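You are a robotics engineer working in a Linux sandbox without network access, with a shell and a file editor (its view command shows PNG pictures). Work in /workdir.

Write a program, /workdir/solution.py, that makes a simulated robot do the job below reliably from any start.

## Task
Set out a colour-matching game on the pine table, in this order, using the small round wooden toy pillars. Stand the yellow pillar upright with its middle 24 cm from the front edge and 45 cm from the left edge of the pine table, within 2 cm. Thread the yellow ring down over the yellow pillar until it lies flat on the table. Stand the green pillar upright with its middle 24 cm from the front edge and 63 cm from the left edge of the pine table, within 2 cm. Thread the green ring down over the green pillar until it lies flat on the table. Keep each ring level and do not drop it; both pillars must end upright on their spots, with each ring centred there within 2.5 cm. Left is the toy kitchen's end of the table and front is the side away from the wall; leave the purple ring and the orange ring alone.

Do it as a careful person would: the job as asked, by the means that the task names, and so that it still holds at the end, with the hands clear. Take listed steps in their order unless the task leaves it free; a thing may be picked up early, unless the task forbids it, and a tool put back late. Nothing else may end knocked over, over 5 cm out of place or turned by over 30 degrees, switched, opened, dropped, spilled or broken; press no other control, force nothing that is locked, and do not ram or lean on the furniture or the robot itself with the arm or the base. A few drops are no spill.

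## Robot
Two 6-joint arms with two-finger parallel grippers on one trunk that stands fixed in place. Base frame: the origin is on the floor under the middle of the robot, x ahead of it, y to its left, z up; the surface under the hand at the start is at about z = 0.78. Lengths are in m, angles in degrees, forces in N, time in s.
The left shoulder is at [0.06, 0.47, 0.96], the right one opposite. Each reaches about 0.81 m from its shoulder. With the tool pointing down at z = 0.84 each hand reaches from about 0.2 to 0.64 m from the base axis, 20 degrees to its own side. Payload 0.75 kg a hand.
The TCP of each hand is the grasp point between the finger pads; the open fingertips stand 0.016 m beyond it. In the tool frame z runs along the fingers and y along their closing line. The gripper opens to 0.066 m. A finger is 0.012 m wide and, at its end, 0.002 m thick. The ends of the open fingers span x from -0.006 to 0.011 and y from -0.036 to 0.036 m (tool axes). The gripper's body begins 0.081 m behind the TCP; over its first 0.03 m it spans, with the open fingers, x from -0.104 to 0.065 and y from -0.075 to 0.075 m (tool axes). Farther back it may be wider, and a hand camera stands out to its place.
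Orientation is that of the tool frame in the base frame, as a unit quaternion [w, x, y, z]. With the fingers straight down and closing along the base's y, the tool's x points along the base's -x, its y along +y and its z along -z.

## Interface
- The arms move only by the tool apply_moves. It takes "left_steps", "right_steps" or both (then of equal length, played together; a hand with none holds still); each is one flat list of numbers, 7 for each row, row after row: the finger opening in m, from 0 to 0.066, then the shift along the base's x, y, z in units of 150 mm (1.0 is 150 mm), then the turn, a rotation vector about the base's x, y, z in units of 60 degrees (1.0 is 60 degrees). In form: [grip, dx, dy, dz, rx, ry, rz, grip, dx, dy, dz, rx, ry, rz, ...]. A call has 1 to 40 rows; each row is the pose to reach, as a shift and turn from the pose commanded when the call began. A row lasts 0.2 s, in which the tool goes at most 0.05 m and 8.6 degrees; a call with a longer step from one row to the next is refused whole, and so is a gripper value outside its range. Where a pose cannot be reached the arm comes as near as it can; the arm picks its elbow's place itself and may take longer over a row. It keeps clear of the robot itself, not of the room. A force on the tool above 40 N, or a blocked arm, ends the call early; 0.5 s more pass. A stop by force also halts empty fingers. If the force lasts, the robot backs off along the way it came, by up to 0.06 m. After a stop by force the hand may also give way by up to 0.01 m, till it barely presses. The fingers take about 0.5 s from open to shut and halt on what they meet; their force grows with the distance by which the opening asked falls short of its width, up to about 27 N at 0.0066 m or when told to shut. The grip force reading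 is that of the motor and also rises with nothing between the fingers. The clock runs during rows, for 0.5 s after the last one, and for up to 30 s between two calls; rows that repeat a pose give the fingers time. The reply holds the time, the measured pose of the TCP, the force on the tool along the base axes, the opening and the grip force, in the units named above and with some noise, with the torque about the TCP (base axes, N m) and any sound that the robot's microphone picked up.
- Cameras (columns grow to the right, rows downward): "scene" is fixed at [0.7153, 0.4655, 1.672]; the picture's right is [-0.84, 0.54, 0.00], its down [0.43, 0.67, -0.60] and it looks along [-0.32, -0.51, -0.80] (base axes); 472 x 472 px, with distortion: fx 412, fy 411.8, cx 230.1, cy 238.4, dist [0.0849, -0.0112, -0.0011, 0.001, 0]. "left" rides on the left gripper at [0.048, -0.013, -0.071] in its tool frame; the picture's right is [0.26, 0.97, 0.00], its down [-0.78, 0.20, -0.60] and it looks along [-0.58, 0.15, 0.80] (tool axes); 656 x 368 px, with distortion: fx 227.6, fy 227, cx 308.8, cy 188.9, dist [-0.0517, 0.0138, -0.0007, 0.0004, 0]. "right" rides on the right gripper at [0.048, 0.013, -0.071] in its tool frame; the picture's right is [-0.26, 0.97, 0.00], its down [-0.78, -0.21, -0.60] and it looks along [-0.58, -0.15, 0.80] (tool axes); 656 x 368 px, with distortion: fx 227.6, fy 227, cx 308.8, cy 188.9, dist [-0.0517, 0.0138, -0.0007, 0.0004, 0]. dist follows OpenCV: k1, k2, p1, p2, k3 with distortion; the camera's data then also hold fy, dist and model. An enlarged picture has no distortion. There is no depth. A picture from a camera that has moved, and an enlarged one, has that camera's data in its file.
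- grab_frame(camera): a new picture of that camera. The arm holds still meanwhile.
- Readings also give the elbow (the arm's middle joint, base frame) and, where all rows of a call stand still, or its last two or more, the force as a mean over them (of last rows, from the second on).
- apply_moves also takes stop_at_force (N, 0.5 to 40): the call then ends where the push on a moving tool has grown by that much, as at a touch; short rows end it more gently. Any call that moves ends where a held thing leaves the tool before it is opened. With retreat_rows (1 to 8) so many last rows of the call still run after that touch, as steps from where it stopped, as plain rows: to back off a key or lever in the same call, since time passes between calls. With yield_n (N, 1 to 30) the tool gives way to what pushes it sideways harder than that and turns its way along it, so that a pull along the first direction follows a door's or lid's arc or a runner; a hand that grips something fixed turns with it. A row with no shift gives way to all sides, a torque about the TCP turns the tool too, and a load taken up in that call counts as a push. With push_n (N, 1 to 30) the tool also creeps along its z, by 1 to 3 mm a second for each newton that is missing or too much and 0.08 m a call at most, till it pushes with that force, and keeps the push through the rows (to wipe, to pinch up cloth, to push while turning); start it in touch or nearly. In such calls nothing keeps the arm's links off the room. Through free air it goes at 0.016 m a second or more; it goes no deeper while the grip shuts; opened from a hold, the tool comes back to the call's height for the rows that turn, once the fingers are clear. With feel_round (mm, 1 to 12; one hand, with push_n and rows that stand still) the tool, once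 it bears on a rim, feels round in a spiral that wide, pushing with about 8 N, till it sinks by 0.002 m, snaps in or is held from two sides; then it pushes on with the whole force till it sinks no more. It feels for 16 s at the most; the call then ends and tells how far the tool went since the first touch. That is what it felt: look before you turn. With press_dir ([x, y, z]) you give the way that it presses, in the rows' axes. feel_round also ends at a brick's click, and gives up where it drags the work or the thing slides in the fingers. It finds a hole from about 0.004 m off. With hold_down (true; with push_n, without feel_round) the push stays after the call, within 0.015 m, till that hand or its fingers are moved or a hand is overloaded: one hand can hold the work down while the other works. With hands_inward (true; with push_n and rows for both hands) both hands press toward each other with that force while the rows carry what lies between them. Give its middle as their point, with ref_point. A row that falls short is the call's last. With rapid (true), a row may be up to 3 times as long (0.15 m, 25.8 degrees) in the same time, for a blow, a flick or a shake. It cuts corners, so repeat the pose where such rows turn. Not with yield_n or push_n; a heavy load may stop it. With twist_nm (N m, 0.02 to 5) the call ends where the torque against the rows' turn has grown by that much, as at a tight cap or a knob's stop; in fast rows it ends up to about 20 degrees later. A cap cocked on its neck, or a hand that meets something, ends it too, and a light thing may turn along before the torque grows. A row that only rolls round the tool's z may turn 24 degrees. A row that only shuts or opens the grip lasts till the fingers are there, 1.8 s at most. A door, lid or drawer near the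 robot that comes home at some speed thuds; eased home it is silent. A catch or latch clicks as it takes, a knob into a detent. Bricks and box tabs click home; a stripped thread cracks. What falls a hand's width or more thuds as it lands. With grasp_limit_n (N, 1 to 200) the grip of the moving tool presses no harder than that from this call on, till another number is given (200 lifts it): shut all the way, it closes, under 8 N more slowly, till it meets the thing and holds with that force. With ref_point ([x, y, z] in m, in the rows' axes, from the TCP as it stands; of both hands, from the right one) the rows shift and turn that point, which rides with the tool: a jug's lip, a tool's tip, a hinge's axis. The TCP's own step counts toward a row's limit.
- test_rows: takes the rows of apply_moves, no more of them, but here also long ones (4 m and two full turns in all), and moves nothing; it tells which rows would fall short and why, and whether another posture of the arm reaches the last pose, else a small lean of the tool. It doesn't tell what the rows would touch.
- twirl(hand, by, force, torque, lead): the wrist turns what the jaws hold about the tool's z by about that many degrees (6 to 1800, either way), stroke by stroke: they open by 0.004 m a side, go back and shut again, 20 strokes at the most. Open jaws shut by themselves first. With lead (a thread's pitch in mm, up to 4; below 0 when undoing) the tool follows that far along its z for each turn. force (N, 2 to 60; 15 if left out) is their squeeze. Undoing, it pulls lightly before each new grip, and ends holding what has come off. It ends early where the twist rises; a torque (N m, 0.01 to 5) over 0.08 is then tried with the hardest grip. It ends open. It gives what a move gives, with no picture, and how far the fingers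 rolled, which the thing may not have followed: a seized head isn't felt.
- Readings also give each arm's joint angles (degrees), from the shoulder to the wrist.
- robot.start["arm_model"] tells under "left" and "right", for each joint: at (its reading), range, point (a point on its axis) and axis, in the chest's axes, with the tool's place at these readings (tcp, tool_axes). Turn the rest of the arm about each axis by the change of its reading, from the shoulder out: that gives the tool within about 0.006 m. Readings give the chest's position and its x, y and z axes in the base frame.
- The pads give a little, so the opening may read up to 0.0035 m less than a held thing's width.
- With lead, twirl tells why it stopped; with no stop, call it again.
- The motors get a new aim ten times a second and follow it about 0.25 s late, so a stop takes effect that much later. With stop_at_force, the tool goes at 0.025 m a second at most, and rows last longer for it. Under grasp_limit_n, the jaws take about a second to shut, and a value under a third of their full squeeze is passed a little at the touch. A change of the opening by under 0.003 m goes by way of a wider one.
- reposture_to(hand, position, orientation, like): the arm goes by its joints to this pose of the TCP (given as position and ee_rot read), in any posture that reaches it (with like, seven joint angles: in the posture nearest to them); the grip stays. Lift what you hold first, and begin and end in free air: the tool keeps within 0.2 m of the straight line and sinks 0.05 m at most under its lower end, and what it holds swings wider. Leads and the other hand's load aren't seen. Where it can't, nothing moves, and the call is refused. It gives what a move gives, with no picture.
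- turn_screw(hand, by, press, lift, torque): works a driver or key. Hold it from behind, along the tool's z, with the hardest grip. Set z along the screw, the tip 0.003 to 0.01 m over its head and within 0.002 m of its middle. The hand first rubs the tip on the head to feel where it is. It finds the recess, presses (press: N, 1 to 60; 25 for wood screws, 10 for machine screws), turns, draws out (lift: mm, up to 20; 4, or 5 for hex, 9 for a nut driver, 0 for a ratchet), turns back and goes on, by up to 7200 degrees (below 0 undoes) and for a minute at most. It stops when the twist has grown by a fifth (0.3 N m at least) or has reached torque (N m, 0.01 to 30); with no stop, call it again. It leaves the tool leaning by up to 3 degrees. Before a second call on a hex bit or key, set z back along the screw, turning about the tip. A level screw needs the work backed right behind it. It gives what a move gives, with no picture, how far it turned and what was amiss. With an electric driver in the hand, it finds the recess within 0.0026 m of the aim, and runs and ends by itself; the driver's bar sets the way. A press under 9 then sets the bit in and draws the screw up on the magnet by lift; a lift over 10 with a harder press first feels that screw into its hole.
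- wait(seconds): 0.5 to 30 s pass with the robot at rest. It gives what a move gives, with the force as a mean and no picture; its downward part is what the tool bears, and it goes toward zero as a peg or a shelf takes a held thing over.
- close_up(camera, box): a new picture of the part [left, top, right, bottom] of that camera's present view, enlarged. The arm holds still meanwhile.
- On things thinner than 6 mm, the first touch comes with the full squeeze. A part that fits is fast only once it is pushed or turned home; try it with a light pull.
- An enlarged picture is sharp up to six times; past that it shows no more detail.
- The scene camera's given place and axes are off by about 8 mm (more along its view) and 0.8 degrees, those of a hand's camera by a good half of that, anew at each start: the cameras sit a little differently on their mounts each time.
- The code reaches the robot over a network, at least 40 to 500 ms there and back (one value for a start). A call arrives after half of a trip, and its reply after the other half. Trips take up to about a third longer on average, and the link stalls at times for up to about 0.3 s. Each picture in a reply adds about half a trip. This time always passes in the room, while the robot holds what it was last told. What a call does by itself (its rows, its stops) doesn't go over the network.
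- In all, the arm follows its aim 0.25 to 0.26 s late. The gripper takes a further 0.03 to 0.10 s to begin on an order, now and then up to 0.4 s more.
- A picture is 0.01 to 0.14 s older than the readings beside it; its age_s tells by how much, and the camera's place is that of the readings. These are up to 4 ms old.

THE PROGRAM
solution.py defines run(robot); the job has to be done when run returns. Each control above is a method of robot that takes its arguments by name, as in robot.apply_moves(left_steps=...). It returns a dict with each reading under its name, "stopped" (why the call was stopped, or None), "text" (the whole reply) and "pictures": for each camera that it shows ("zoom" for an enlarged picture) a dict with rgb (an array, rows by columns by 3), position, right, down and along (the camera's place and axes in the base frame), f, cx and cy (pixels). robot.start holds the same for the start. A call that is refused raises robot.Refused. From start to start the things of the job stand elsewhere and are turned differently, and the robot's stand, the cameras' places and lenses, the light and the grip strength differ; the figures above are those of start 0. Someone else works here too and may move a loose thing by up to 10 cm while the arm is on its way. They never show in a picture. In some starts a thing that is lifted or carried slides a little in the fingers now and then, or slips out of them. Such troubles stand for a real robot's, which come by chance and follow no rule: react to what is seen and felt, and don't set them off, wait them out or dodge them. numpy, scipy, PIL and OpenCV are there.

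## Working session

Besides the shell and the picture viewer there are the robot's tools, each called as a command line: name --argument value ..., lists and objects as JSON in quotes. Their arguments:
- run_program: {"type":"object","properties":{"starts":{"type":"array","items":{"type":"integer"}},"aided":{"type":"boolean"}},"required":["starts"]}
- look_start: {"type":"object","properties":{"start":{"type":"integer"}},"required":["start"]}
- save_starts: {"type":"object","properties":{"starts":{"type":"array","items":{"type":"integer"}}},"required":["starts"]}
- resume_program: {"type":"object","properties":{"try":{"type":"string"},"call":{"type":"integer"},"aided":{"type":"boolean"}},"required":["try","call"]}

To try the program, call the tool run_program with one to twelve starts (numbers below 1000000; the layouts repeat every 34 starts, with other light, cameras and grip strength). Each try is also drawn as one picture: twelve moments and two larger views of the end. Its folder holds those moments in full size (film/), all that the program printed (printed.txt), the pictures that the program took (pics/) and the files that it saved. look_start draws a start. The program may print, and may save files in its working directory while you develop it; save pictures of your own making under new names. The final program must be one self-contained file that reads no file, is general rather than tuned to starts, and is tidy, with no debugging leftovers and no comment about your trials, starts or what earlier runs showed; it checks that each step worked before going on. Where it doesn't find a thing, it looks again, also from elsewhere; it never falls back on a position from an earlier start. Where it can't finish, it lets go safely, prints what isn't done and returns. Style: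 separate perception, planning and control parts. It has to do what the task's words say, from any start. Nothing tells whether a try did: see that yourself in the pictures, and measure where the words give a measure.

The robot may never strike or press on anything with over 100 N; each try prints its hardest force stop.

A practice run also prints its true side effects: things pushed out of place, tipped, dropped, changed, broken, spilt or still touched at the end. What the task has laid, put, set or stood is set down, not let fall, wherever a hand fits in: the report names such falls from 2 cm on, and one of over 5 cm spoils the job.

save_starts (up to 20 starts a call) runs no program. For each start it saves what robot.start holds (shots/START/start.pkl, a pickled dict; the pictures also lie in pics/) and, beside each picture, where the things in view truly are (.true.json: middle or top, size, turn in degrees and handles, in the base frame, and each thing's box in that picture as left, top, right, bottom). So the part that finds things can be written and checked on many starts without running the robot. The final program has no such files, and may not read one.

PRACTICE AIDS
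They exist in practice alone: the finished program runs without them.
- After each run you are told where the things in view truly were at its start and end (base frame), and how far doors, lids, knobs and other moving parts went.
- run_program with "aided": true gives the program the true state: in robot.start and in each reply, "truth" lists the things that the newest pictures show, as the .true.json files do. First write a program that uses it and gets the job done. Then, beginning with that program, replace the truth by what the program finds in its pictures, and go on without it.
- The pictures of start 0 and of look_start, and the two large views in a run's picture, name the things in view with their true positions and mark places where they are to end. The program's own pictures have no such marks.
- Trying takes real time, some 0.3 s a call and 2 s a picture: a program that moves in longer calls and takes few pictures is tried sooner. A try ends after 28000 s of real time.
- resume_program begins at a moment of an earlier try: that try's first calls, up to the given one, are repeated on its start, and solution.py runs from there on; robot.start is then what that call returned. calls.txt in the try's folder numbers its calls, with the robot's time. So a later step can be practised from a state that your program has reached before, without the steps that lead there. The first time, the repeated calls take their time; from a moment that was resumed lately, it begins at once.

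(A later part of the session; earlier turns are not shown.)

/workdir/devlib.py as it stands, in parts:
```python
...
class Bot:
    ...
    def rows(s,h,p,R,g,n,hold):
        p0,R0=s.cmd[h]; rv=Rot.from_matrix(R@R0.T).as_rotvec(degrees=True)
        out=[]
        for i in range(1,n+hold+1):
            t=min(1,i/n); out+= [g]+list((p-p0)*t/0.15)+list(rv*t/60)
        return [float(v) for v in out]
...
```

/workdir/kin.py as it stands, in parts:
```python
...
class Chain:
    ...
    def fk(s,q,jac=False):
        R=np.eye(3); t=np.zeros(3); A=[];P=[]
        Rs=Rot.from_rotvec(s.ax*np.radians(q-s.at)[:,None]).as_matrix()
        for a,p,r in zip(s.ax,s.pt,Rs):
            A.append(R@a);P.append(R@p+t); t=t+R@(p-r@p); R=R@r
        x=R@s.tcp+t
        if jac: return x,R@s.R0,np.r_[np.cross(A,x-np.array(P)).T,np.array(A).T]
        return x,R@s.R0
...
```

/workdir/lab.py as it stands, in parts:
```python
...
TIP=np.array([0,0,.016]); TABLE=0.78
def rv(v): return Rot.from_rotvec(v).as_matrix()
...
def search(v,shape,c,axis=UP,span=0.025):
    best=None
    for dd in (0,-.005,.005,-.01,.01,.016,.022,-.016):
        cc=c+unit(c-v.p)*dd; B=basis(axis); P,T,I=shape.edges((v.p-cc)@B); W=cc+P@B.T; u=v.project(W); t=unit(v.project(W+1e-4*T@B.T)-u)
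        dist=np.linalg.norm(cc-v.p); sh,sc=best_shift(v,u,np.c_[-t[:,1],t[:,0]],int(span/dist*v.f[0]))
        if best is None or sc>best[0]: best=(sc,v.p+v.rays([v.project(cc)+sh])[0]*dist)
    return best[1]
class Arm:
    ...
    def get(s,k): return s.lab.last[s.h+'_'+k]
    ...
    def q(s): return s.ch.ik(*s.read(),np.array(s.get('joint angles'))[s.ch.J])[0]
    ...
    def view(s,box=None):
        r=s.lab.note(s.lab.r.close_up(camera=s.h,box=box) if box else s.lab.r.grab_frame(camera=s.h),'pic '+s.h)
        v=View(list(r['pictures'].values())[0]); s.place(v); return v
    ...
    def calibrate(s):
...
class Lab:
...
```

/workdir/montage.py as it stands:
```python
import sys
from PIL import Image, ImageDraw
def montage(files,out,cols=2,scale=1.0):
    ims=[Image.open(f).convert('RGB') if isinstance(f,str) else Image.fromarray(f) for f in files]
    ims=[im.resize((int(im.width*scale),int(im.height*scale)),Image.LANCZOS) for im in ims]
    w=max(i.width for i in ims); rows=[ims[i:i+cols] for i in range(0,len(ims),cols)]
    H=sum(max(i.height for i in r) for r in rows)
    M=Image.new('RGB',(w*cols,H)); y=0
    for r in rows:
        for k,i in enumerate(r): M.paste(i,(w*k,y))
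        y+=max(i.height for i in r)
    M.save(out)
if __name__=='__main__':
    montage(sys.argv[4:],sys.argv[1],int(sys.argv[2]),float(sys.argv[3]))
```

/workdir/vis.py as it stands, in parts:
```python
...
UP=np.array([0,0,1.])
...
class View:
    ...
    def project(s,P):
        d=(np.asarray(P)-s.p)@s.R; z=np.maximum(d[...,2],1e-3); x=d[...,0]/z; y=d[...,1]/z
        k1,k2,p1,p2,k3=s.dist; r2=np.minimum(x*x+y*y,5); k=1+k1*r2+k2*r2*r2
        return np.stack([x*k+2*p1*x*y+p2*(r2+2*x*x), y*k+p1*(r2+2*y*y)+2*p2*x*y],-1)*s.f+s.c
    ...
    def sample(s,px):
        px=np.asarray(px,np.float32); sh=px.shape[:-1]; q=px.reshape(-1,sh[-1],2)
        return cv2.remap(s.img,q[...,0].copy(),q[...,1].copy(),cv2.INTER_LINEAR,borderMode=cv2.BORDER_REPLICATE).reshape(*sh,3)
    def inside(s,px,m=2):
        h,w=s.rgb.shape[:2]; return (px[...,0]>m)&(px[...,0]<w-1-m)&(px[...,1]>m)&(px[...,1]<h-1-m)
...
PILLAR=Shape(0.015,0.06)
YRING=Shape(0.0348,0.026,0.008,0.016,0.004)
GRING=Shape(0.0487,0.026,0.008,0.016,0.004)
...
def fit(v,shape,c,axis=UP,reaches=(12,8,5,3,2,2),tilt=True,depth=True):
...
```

View /workdir/view/m.png

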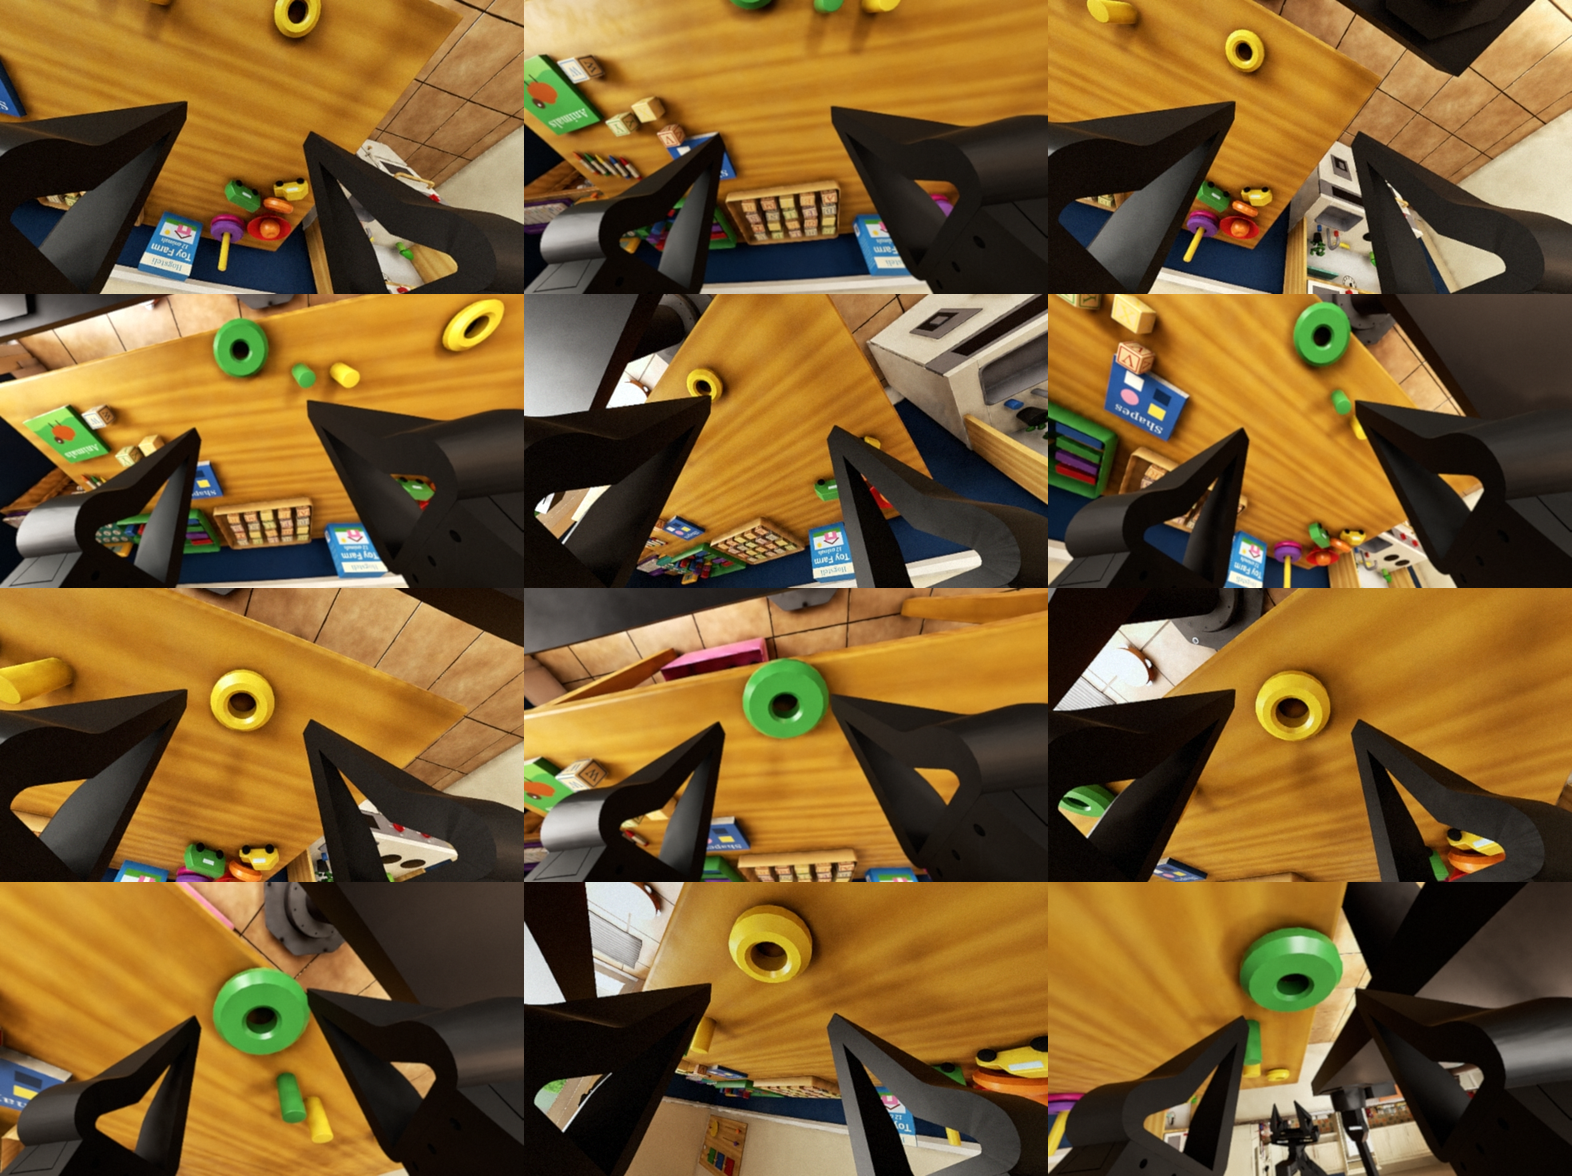

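```bash
cd /workdir; cat > a1.py <<'E'
import pickle,sys,numpy as np
from lab import *
class FakeRobot:
    def __init__(s,log): s.start=log[0][1]; s.log=log; s.next=None
    def close_up(s,camera,box): return s.next
    def grab_frame(s,camera): return s.next
def load(run):
    log=pickle.load(open(f'runs/{run}/log.pkl','rb')); R=FakeRobot(log); L=Lab(R)
    T={}
    for tag,r in log:
        for t in r.get('truth') or []:
            if t['name']=='stacking ring' and t['tilt']==0 and t['centre'][0]<0.6: T['Y' if t['size'][0]<0.08 else 'G']=np.array(t['centre'])
            if t['name']=='toy pillar': T.setdefault('P',set()).add(tuple(t['centre']))
            if t['name']=='pine table': T['table']=np.array(t['top'])
    for tag,r in log[1:]:
        if tag=='move': L.last=r
        elif 'zoom' in r['pictures']: R.next=r; L.arms[tag[4:]].calibrate()
    obs=[]; L.last=log[0][1]; prev={h:L.arms[h].q() for h in L.arms}; dirs={h:np.zeros(6) for h in L.arms}
    for i,(tag,r) in enumerate(log):
        if tag=='move':
            L.last=r
            for h in L.arms: q=L.arms[h].q(); dirs[h]=q-prev[h]; prev[h]=q
        elif tag in('pic left','pic right') and 'zoom' not in r['pictures']:
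            a=L.arms[tag[4:]]; R.next=r; v=a.view()
            for k,sh,c in [('Y',YRING,T['Y']),('G',GRING,T['G'])]+[('P',PILLAR,np.array(p)) for p in T['P']]:
                u=v.project(c); d=np.linalg.norm(c-v.p)
                if not v.inside(u,20) or d>0.42 or (c-v.p)@v.R[:,2]<0.03: continue
                try:
                    c1=search(v,sh,c,UP,0.025); c2,ax,e,n=fit(v,sh,c1,UP,reaches=(5,4,3,2,2))
                except Exception as ex: continue
                obs.append(dict(i=i,h=a.h,k=k,true=c,loc=(c2-v.p)@v.R,ax=ax@v.R,e=e,n=n,q=a.q(),dirs=dirs[a.h].copy(),d=d,err=c2-c,tilt=ax))
    return dict(obs=obs,start={k:log[0][1][k] for k in ('arm_model','chest position')},mount={h:(a.mp,a.mR) for h,a in L.arms.items()},T=T)
if __name__=='__main__':
    D={}
    for s in (4,9,10,13,18,21,25,32):
        D[s]=load(f'011_start{s}')
    pickle.dump(D,open('a1.pkl','wb'))
E
time python3 a1.py | head -20; python3 - <<'E'
import pickle,numpy as np
np.set_printoptions(suppress=True,linewidth=170,precision=1)
D=pickle.load(open('/workdir/a1.pkl','rb'))
for s in (4,9):
    for o in sorted(D[s]['obs'],key=lambda o:o['h']):
        if o['n']>45: print(s,o['i'],o['h'],o['k'],f"d {o['d']:.2f} e {o['e']:.2f} n {o['n']}",o['err']*1000,np.degrees(o['tilt'][:2]))
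E
```

```text
left mount [ 3.9581  1.55   -2.3357 10.061   0.9549 -2.2025] 0.057537653040794876 66
right mount [-3.2611  0.8397  7.5038  0.5685 -2.7283 -1.4551] 0.031386382713317895 70
left mount [ 0.1963  3.6855 -1.2207  6.9441  0.1617 -5.3618] 0.0733968215563488 66
right mount [ 2.2286 -2.1841 -2.4016 -0.7285  1.3093 -4.0182] 0.04954108726631428 63
left mount [ 5.921  -5.1541 -7.35   -1.5615 -2.7794 -2.8471] 0.13064475359708216 54
right mount [  3.1062   1.5576   0.9697 -10.9109  10.5629   1.775 ] 0.15511068866296937 64
left mount [ 0.438  -1.0313  1.5823  0.7159  0.6857  2.902 ] 0.06434521562150923 66
right mount [ 4.0568 -0.1371 -3.2733 -1.4021  2.9196  3.3095] 0.04276363858457276 64
left mount [ 4.3977  0.9279 -3.5146  4.4317  3.0432 -8.8663] 0.1705057073949423 65
right mount [ 0.8026  0.9648  1.3597  1.8593  0.863  -7.1686] 0.11650775655505667 66
left mount [ 8.1933 -0.6719  1.3428  9.4029 -0.3651  0.8514] 0.3923414005465842 64
right mount [-1.4219 -4.0732  4.4508  1.9941  0.9546 -6.8543] 0.02608648434999127 67
left mount [10.6583 -7.3666 -1.4616 -3.1927 -4.2338  2.3833] 0.03523310001074706 56
right mount [-3.9281 -3.5928  8.8967 -3.1625 -0.7744 -0.8174] 0.02726703847294397 68
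left mount [-0.2816 -4.726   3.9444 -0.3435  3.0721  1.3857] 0.03838863123842205 63
right mount [ 0.7412  0.2322  0.7429  2.6737 -3.8479 -5.6733] 0.061601538595836114 67
4 7 left Y d 0.39 e 0.23 n 174 [ 4.1 21.  -7.9] [ 0.1 -2.4]
4 10 left Y d 0.40 e 0.31 n 145 [ -8.5  16.4 -11.5] [ 1.8 -2.7]
4 14 left Y d 0.20 e 0.27 n 209 [ 8.6  6.9 -0.9] [-0.2 -2.8]
4 14 left P d 0.29 e 0.35 n 65 [ -6.2   7.  -12.7] [-0.4 -7.4]
4 17 left Y d 0.17 e 0.20 n 200 [ 4.3  2.9 -2.4] [-0.  -2.7]
4 17 left P d 0.31 e 0.36 n 52 [18.1  1.1 15.7] [1.6 0.8]
4 20 left Y d 0.17 e 0.23 n 193 [-3.7 -2.6 -3.1] [ 0.  -2.4]
4 20 left P d 0.34 e 0.24 n 100 [-21.4  -7.7 -12.8] [-2.5 -1.8]
4 20 left P d 0.40 e 0.27 n 74 [ 3.3 -6.4 -9.3] [ 1.  -9.9]
4 23 left Y d 0.18 e 0.17 n 205 [11.7  4.9  2.7] [-1.2 -2.8]
4 29 left G d 0.26 e 0.16 n 87 [ -1.4   7.9 -16.9] [-1.8 -2.7]
4 29 left P d 0.15 e 0.30 n 94 [ 8.3  3.5 -6.2] [-2.  -3.3]
4 29 left P d 0.17 e 0.36 n 57 [  9.9  -7.5 -33.4] [ 1.9 -6.6]
4 8 right G d 0.37 e 0.23 n 147 [-0.3  5.8 -0.7] [-0.4  1. ]
4 8 right P d 0.40 e 0.16 n 88 [11.4  0.8  2. ] [-2.  -2.8]
4 8 right P d 0.37 e 0.23 n 98 [ 12.9   5.6 -18. ] [1.6 0.7]
4 11 right G d 0.37 e 0.18 n 151 [ 1.7 11.5  1.4] [2.3 0.4]
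4 11 right P d 0.38 e 0.18 n 99 [ 12.6  19.1 -22.9] [1.6 1.2]
4 15 right G d 0.22 e 0.33 n 170 [1.2 1.1 0.7] [ 1.5 -0.1]
4 18 right G d 0.19 e 0.32 n 178 [3.2 4.7 0.7] [ 0.6 -0.5]
4 18 right P d 0.32 e 0.25 n 84 [21.3  7.5 -1.1] [1.6 0.4]
4 18 right P d 0.26 e 0.19 n 101 [15.4  5.7 -2.7] [1.8 1.7]
4 21 right G d 0.18 e 0.20 n 155 [1.5 5.6 2.8] [1.2 0. ]
4 21 right P d 0.34 e 0.32 n 55 [  3.1 -38.5 -10. ] [ 1.8 -0.3]
4 21 right P d 0.27 e 0.14 n 60 [10.6  6.1 -0.6] [1.7 1.1]
4 24 right G d 0.19 e 0.27 n 179 [-0.7  1.1  0.8] [ 0.8 -1.6]
4 24 right P d 0.22 e 0.18 n 49 [11.4 -2.9 -2.9] [-8.1 -4. ]
4 33 right P d 0.19 e 0.29 n 56 [14.  13.9 -8.6] [-1.1 -0.9]
4 33 right P d 0.16 e 0.37 n 86 [ 3.5  6.9 -5.1] [ 1.2 -0. ]
9 2 left Y d 0.35 e 0.23 n 156 [-4.9 -1.7 -0.7] [ 3.6 -0.3]
9 7 left Y d 0.40 e 0.28 n 175 [-9.  -7.4  1.5] [2.2 1.7]
9 14 left Y d 0.21 e 0.27 n 195 [-0.3 -1.7  0.2] [2.2 1.5]
9 14 left P d 0.24 e 0.35 n 84 [-2.5 -0.7  0.2] [ 4.3 -3. ]
9 14 left P d 0.28 e 0.20 n 52 [ 1.3 -8.7 -4.8] [ 2.4 -2. ]
9 17 left Y d 0.18 e 0.30 n 196 [-0.6 -4.1  0. ] [2.1 1. ]
9 20 left Y d 0.17 e 0.30 n 199 [ 2.1 -5.3  3.2] [0.9 0.7]
9 20 left P d 0.28 e 0.28 n 91 [-0.5 -4.9  5.2] [-0.7  1. ]
9 20 left P d 0.33 e 0.28 n 70 [-0.2 23.6 -2. ] [0.6 3.4]
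9 23 left Y d 0.18 e 0.29 n 203 [ 1.2  2.9 -0.2] [ 1.6 -0.1]
9 26 left Y d 0.25 e 0.25 n 157 [-3.  -2.5  2.2] [1.2 0.7]
9 29 left G d 0.30 e 0.59 n 55 [-13.5  -5.9 -14.1] [6.9 0.3]
9 29 left P d 0.15 e 0.35 n 91 [ 1.  -2.1 -2.5] [ 1.9 -0.3]
9 29 left P d 0.17 e 0.29 n 56 [ 1.5 -4.5 -4.5] [ 2.2 -1. ]
9 8 right G d 0.36 e 0.11 n 169 [ 0.3  7.  -1.2] [-0.   0.2]
9 8 right P d 0.40 e 0.26 n 95 [ 20.3  11.9 -11.7] [0.7 1.2]
9 8 right P d 0.38 e 0.14 n 100 [15.7  7.8 -9.3] [0.6 0.2]
9 11 right G d 0.35 e 0.12 n 143 [ 2.8 11.4 -0.7] [-0.5 -0.1]
9 11 right P d 0.39 e 0.31 n 73 [  2.1 -10.   32.6] [-3.6 -9.3]
9 15 right G d 0.21 e 0.18 n 182 [2.3 3.2 0.4] [-0.1 -0.7]
9 18 right G d 0.18 e 0.22 n 176 [3.5 5.2 0.8] [-0.2 -0.4]
9 18 right P d 0.35 e 0.25 n 81 [20.2  7.5  2.3] [-0.2  0.9]
9 18 right P d 0.30 e 0.22 n 104 [17.6  7.1  0.7] [0.5 0.4]
9 21 right G d 0.17 e 0.23 n 173 [2.7 3.4 1.5] [0.4 0.4]
9 21 right P d 0.38 e 0.21 n 60 [ 0.2  8.7 -3.9] [-1.2 -3.3]
9 21 right P d 0.33 e 0.13 n 98 [15.7  5.6 -2. ] [-0.4 -1.6]
9 24 right G d 0.18 e 0.19 n 171 [-0.4  3.2  0.1] [-0.1 -1.8]
9 24 right P d 0.24 e 0.16 n 61 [10.6  0.4  5.8] [-0.2 -1.6]
9 33 right P d 0.16 e 0.35 n 61 [ 6.9 10.4 -6.5] [1.3 1. ]
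9 33 right P d 0.14 e 0.38 n 83 [ 2.6  7.1 -4.8] [ 0.5 -0.3]
numpy/_core/fromnumeric.py:3860: RuntimeWarning: Mean of empty slice.
  return _methods._mean(a, axis=axis, dtype=dtype,
numpy/_core/_methods.py:144: RuntimeWarning: invalid value encountered in scalar divide
  ret = ret.dtype.type(ret / rcount)

real	6m56.137s
user	6m14.638s
sys	0m33.717s
```

```bash
cd /workdir; cat > a2.py <<'E'
import pickle,numpy as np
from kin import Chain
from scipy.optimize import least_squares
from lab import rv,TIP
np.set_printoptions(suppress=True,linewidth=170,precision=1)
D=pickle.load(open('/workdir/a1.pkl','rb'))
for s in D:
  for h in ('left','right'):
    ch=Chain(D[s]['start'],h); mp,mR=D[s]['mount'][h]
    O=[o for o in D[s]['obs'] if o['h']==h and o['n']>(110 if o['k']!='P' else 80) and o['e']<0.38]
    def err(x,o):
        p,R=ch.fk(o['q']+x[:6]); Rm=rv(np.radians(x[6:9])); cp=p+R@(Rm@(mp-TIP)+TIP); cR=R@Rm@mR
        return cp+cR@o['loc']-o['true'],np.degrees((cR@o['ax'])[:2]),cR@o['loc']/np.linalg.norm(o['loc'])
    def res(x):
        r=[]
        for o in O:
            e,t,ray=err(x,o); al=e@ray; r+=list((e-al*ray)/0.0015)+[al/(0.002 if o['k']!='P' else 0.01)*(0.2/o['d'])]+list(t/(0.4 if o['k']!='P' else 3))
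        return np.r_[r,x[:6]/3,x[6:]/0.4]
    o=least_squares(res,np.zeros(9),loss='soft_l1')
    E=np.array([np.r_[err(o.x,b)[0]*1000,err(o.x,b)[1]] for b in O if b['k']!='P'])
    E0=np.array([np.r_[err(0*o.x,b)[0]*1000,err(0*o.x,b)[1]] for b in O if b['k']!='P'])
    print(s,h,len(O),'dq',o.x,'rms before',np.sqrt((E0**2).mean(0)),'after',np.sqrt((E**2).mean(0)))
E
python3 a2.py
```

```text
4 left 8 dq [-0.5 -1.8  1.9  2.9 -2.   1.6 -0.3  0.2 -0. ] rms before [ 7.4 11.5  6.   0.9  2.6] after [1.  3.2 3.1 0.3 0.4]
4 right 12 dq [-0.1 -0.6  1.1 -0.4 -0.3 -3.8 -0.   0.2 -0. ] rms before [1.7 6.1 1.4 1.3 0.8] after [1.1 1.7 1.  1.3 0.7]
9 left 10 dq [ 0.7 -1.1  1.7 -1.3 -1.8  1.7 -0.3  0.  -0. ] rms before [4.1 4.1 1.6 2.1 1. ] after [1.1 1.  1.7 0.8 0.8]
9 right 12 dq [-0.3 -0.2  0.5 -0.1  0.6 -3.4 -0.1  0.  -0. ] rms before [2.3 6.3 0.9 0.3 0.8] after [1.  1.6 1.2 0.3 0.5]
10 left 9 dq [-0.6  0.4 -0.4 -0.6  2.5 -1.7  0.   0.   0. ] rms before [ 8.9 11.4  2.9  1.4  2.3] after [0.7 1.3 1.4 0.2 0.3]
10 right 14 dq [ 0.  -1.6  2.4  1.6 -2.9  0.1  0.   0.2  0. ] rms before [5.9 9.3 1.8 0.9 2.6] after [1.1 2.1 1.4 0.9 0.7]
13 left 9 dq [ 1.1 -0.5  0.9 -1.7 -0.9 -3.8 -0.4 -0.1  0. ] rms before [7.4 5.3 2.4 1.7 1.7] after [1.2 1.3 1.4 0.4 0.3]
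13 right 10 dq [-0.9  0.2 -0.1  0.4  2.2  0.9 -0.1 -0.1  0. ] rms before [ 6.6 13.1  2.   1.7  1.1] after [1.7 1.4 1.1 0.7 0.9]
18 left 10 dq [-0.5  0.   0.4 -0.3  0.7 -0.4 -0.2 -0.2  0. ] rms before [3.3 7.3 2.6 0.4 1.5] after [0.8 1.1 2.2 0.3 0.7]
18 right 12 dq [-1.  -0.7  1.   1.8  0.  -0.1 -0.1 -0.1 -0. ] rms before [7.4 2.5 2.2 1.2 1.5] after [1.2 1.4 1.1 0.4 0.4]
21 left 9 dq [ 1.9  0.2  0.5 -3.8 -1.3 -0.1 -0.8  0.   0. ] rms before [4.2 5.2 1.5 3.3 1.8] after [1.1 2.  0.9 0.3 0.3]
21 right 11 dq [ 1.5  0.   0.5 -3.2 -1.3  3.1  0.3 -0.   0. ] rms before [6.7 5.  6.7 3.2 1.5] after [1.4 1.4 1.4 0.8 0.2]
25 left 8 dq [-0.6 -0.5  0.6  1.7  0.5  1.7 -0.  -0.1 -0. ] rms before [8.1 3.5 1.6 1.3 1. ] after [1.2 1.3 0.9 0.2 0.1]
25 right 11 dq [ 0.2 -0.7  0.8  1.2 -1.1  1.9  0.1 -0.1  0. ] rms before [6.5 5.8 1.4 0.9 1.8] after [1.4 2.4 0.8 0.7 0.7]
32 left 9 dq [ 1.  -0.1  0.2 -3.   0.4 -2.6 -0.  -0.1  0. ] rms before [6.6 9.9 3.6 0.9 3.1] after [0.9 1.  0.6 0.6 0.6]
32 right 12 dq [-0.4 -0.6  0.6  1.1  0.3 -0.5 -0.2  0.3 -0. ] rms before [7.2 1.4 1.6 1.1 1.1] after [1.3 1.8 1.2 0.3 0.5]
```

```bash
cd /workdir; cat > a3.py <<'E'
import pickle,numpy as np
from kin import Chain
from lab import rv,TIP
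np.set_printoptions(suppress=True,linewidth=170,precision=2)
D=pickle.load(open('/workdir/a1.pkl','rb'))
def sk(v): return np.array([[0,-v[2],v[1]],[v[2],0,-v[0]],[-v[1],v[0],0]])
blocks=[]
for s in D:
  for h in ('left','right'):
    ch=Chain(D[s]['start'],h); mp,mR=D[s]['mount'][h]
    O=[o for o in D[s]['obs'] if o['h']==h and o['n']>(130 if o['k']!='P' else 80) and o['e']<0.38]
    A=[];b=[];X=[];kinds=[]
    for o in O:
        p,R,J=ch.fk(o['q'],True); c=p+R@mp+R@mR@o['loc']; ax=R@mR@o['ax']; ray=R@mR@o['loc']; ray/=np.linalg.norm(ray)
        Jc=(J[:3]-sk(c-p)@J[3:])*np.pi/180; Ja=(-sk(ax)@J[3:])[:2]
        Jm=-sk(c-p-R@TIP)@R*np.pi/180; Jma=(-sk(ax)@R)[:2]
        P=np.eye(3)-np.outer(ray,ray); W=P/0.001+np.outer(ray,ray)/(0.001 if o['k']!='P' else 0.01)*(0.2/o['d'])**2; wt=1/(0.3 if o['k']!='P' else 3)
        a=np.r_[W@np.c_[Jc,Jm],wt*np.c_[Ja,Jma]]; r=np.r_[W@(o['true']-c),-wt*np.degrees(ax[:2])]
        com=p+R@np.array([-0.02,0,-0.11]); tau=-(J[:3]-sk(com-p)@J[3:])[2]
        A.append(a);b.append(r);X.append(np.c_[a[:,:6]*np.sign(o['dirs']),a[:,:6]*tau,a[:,:6]*np.tanh(tau/0.005),a[:,:6]*np.radians(o['q']-ch.at)])
    blocks.append((np.vstack(A),np.concatenate(b),np.vstack(X)))
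def solve(cols,prior=3):
    n=len(blocks); rows=[];rhs=[]
    for i,(A,b,X) in enumerate(blocks):
        M=np.zeros((len(b),9*n+len(cols))); M[:,9*i:9*i+9]=A; M[:,9*n:]=X[:,cols]; rows.append(M); rhs.append(b)
    M=np.vstack(rows); y=np.concatenate(rhs); w=np.ones(len(y)); Pi=np.diag(np.r_[np.tile([1,1,1,.4,.4,.4,2.5,2.5,2.5],n),np.full(len(cols),1/10)])
    for _ in range(10):
        H=M.T@(M*w[:,None])+Pi@Pi; x=np.linalg.solve(H,M.T@(w*y)); r=y-M@x; w=1/np.sqrt(1+r*r/4)
    print('cost',np.sum(4*(np.sqrt(1+r*r/4)-1)*2).round(),'n',len(y),'\n ',x[9*n:],'\n ',np.sqrt(np.diag(np.linalg.inv(H)))[9*n:]); return x[:9*n].reshape(n,9)
solve([]); x=solve(list(range(6))); solve(list(range(6,12))); solve(list(range(12,18))); solve(list(range(18,24))); x=solve(list(range(18)));print(x.mean(0),x.std(0))
E
python3 a3.py
```

```text
cost 1230.0 n 825 
  [] 
  []
cost 1148.0 n 825 
  [ 0.09  0.   -0.01 -0.04  0.01 -0.2 ] 
  [0.02 0.01 0.02 0.02 0.02 0.06]
cost 1062.0 n 825 
  [ 0.    0.2   2.41 13.98 15.54  2.  ] 
  [10.    0.23  0.51  1.56  1.87  9.98]
cost 1016.0 n 825 
  [ 0.   -0.31  0.49  0.38  0.38  2.3 ] 
  [10.    0.25  0.25  0.03  0.03  0.78]
cost 1115.0 n 825 
  [ 0.29  0.38  0.1  -0.11  0.38 -0.23] 
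  [0.08 0.13 0.09 0.12 0.09 0.05]
cost 960.0 n 825 
  [ 0.03  0.03  0.01 -0.03  0.05 -0.22  0.   -0.17  2.08  4.92  8.05  0.    0.   -0.25 -0.07  0.24  0.21 -0.54] 
  [ 0.02  0.02  0.02  0.02  0.02  0.07 10.    0.31  0.74  2.14  2.95 10.   10.    0.28  0.32  0.05  0.06  1.05]
[ 0.1  -0.   -0.   -0.37 -0.13 -0.33 -0.26 -0.48  0.  ] [0.86 0.57 0.68 1.84 1.41 2.08 0.24 0.16 0.05]
```

```bash
cd /workdir; cat > a4.py <<'E'
import pickle,numpy as np,cv2,sys
from montage import montage
ims=[]
def maps(rgb):
    f=cv2.GaussianBlur(rgb.astype(np.float32),(0,0),0.8); R,G,B=f[...,0],f[...,1],f[...,2]
    y=(np.minimum(G,2*R-G)-B)/(np.maximum(R,G)+25); g=(G-R)/(np.maximum(R,G)+25)
    return y,g
for s in (4,9,10,13,18,21,25,32):
    L=pickle.load(open(f'runs/011_start{s}/log.pkl','rb'))
    rgb=list(L[8][1]['pictures'].values())[0]['rgb'][:170,100:560]; y,g=maps(rgb)
    ims+=[rgb,cv2.applyColorMap(np.uint8(np.clip(y/0.9,0,1)*255),cv2.COLORMAP_TURBO)[...,::-1].copy(),cv2.applyColorMap(np.uint8(np.clip(g+0.45,0,1)*255),cv2.COLORMAP_TURBO)[...,::-1].copy()]
montage(ims,'view/m.png',3,1)
E
python3 a4.py
```

```text
(no output)
```

View /workdir/view/m.png

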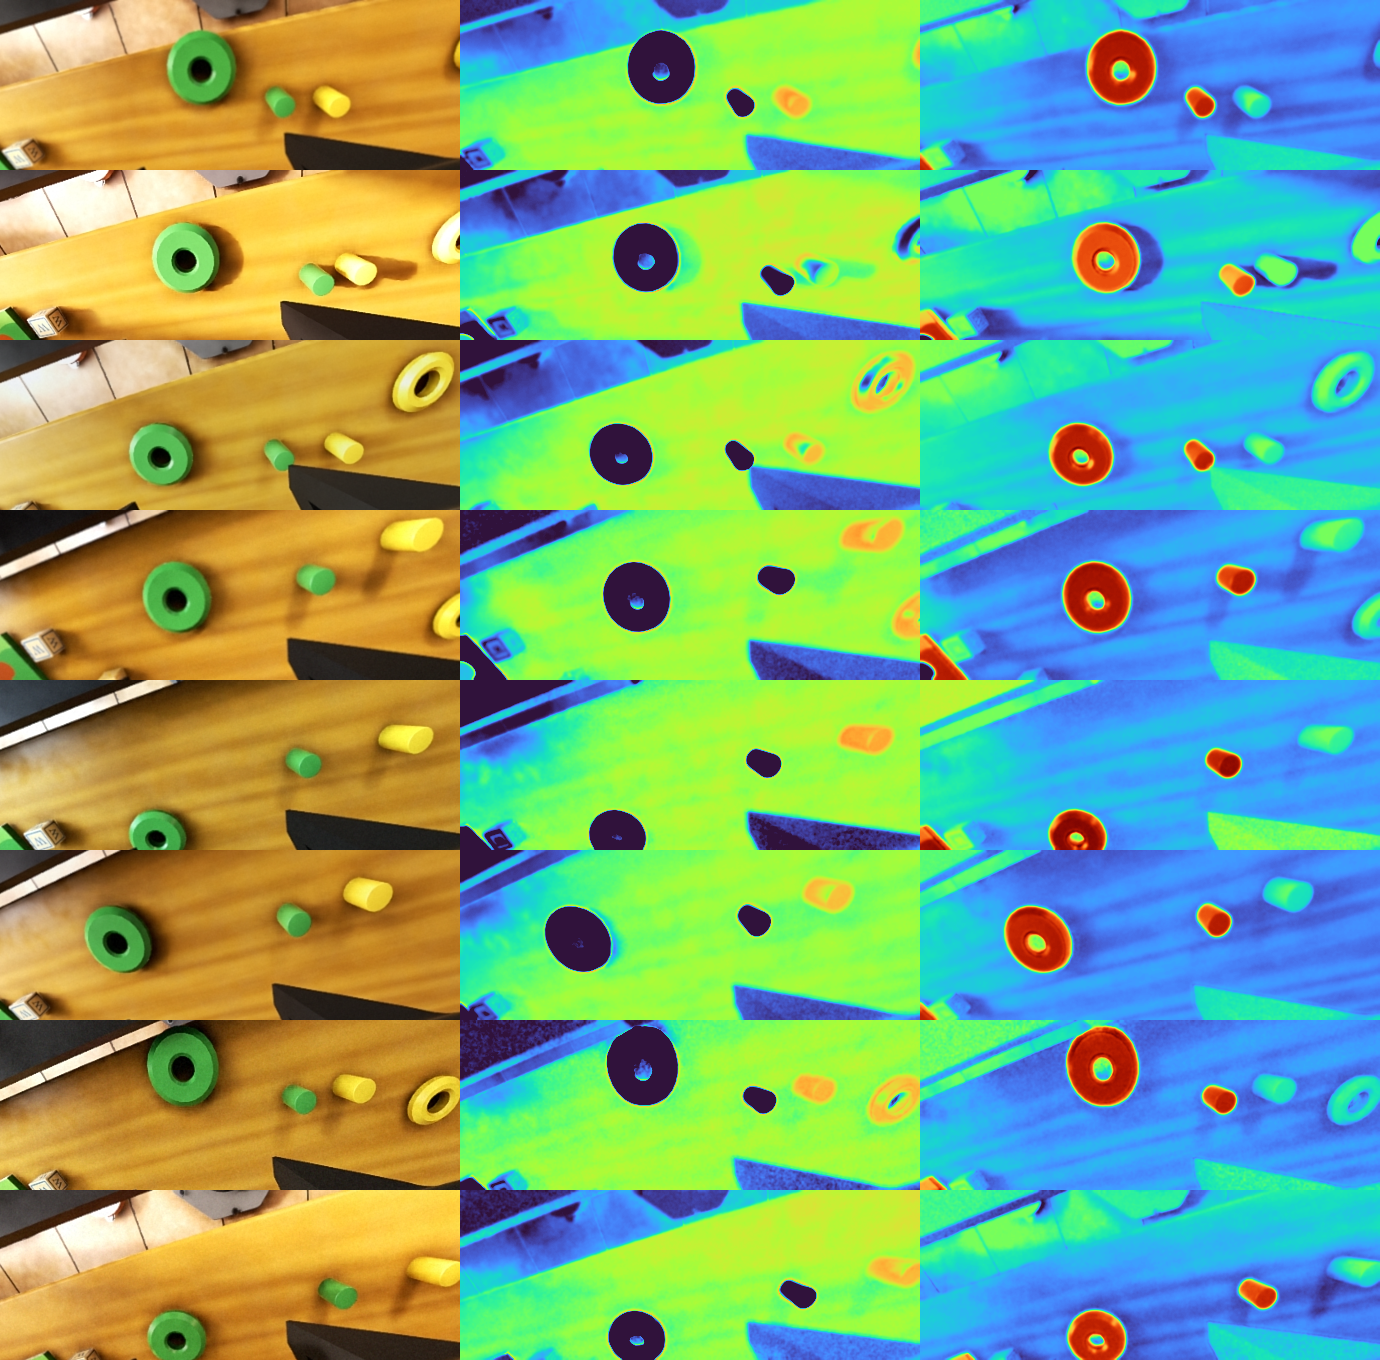

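```bash
cd /workdir; cat > a5.py <<'E'
import pickle,numpy as np,cv2,sys
from montage import montage
from vis import View
ims=[]
for s in (4,9,13,18,21,32):
    L=pickle.load(open(f'runs/011_start{s}/log.pkl','rb'))
    tb=[t for tag,r in L for t in (r.get('truth') or []) if t['name']=='pine table'][0]['top']
    for i in (7,10,8,11):
        v=View(list(L[i][1]['pictures'].values())[0])
        X,Y=np.meshgrid(np.arange(0.50,0.08,-0.002),np.arange(0.72,-0.0,-0.002)-(0.45 if i in (8,11) else 0),indexing='ij')
        P=np.stack([X,Y,0*X+0.78],-1); u=v.project(P); im=v.sample(u)*v.inside(u)[...,None]
        im=im.astype(np.uint8).copy(); r=int((0.5-(tb[0]-0.23))/0.002); im[r,::6]=(255,0,255)
        c=int((Y[0,0]-(tb[1]+0.815))/0.002)
        if c>0: im[::6,c]=(255,0,255)
        ims.append(im)
montage(ims,'view/m.png',4,1)
E
python3 a5.py
```

```text
(no output)
```

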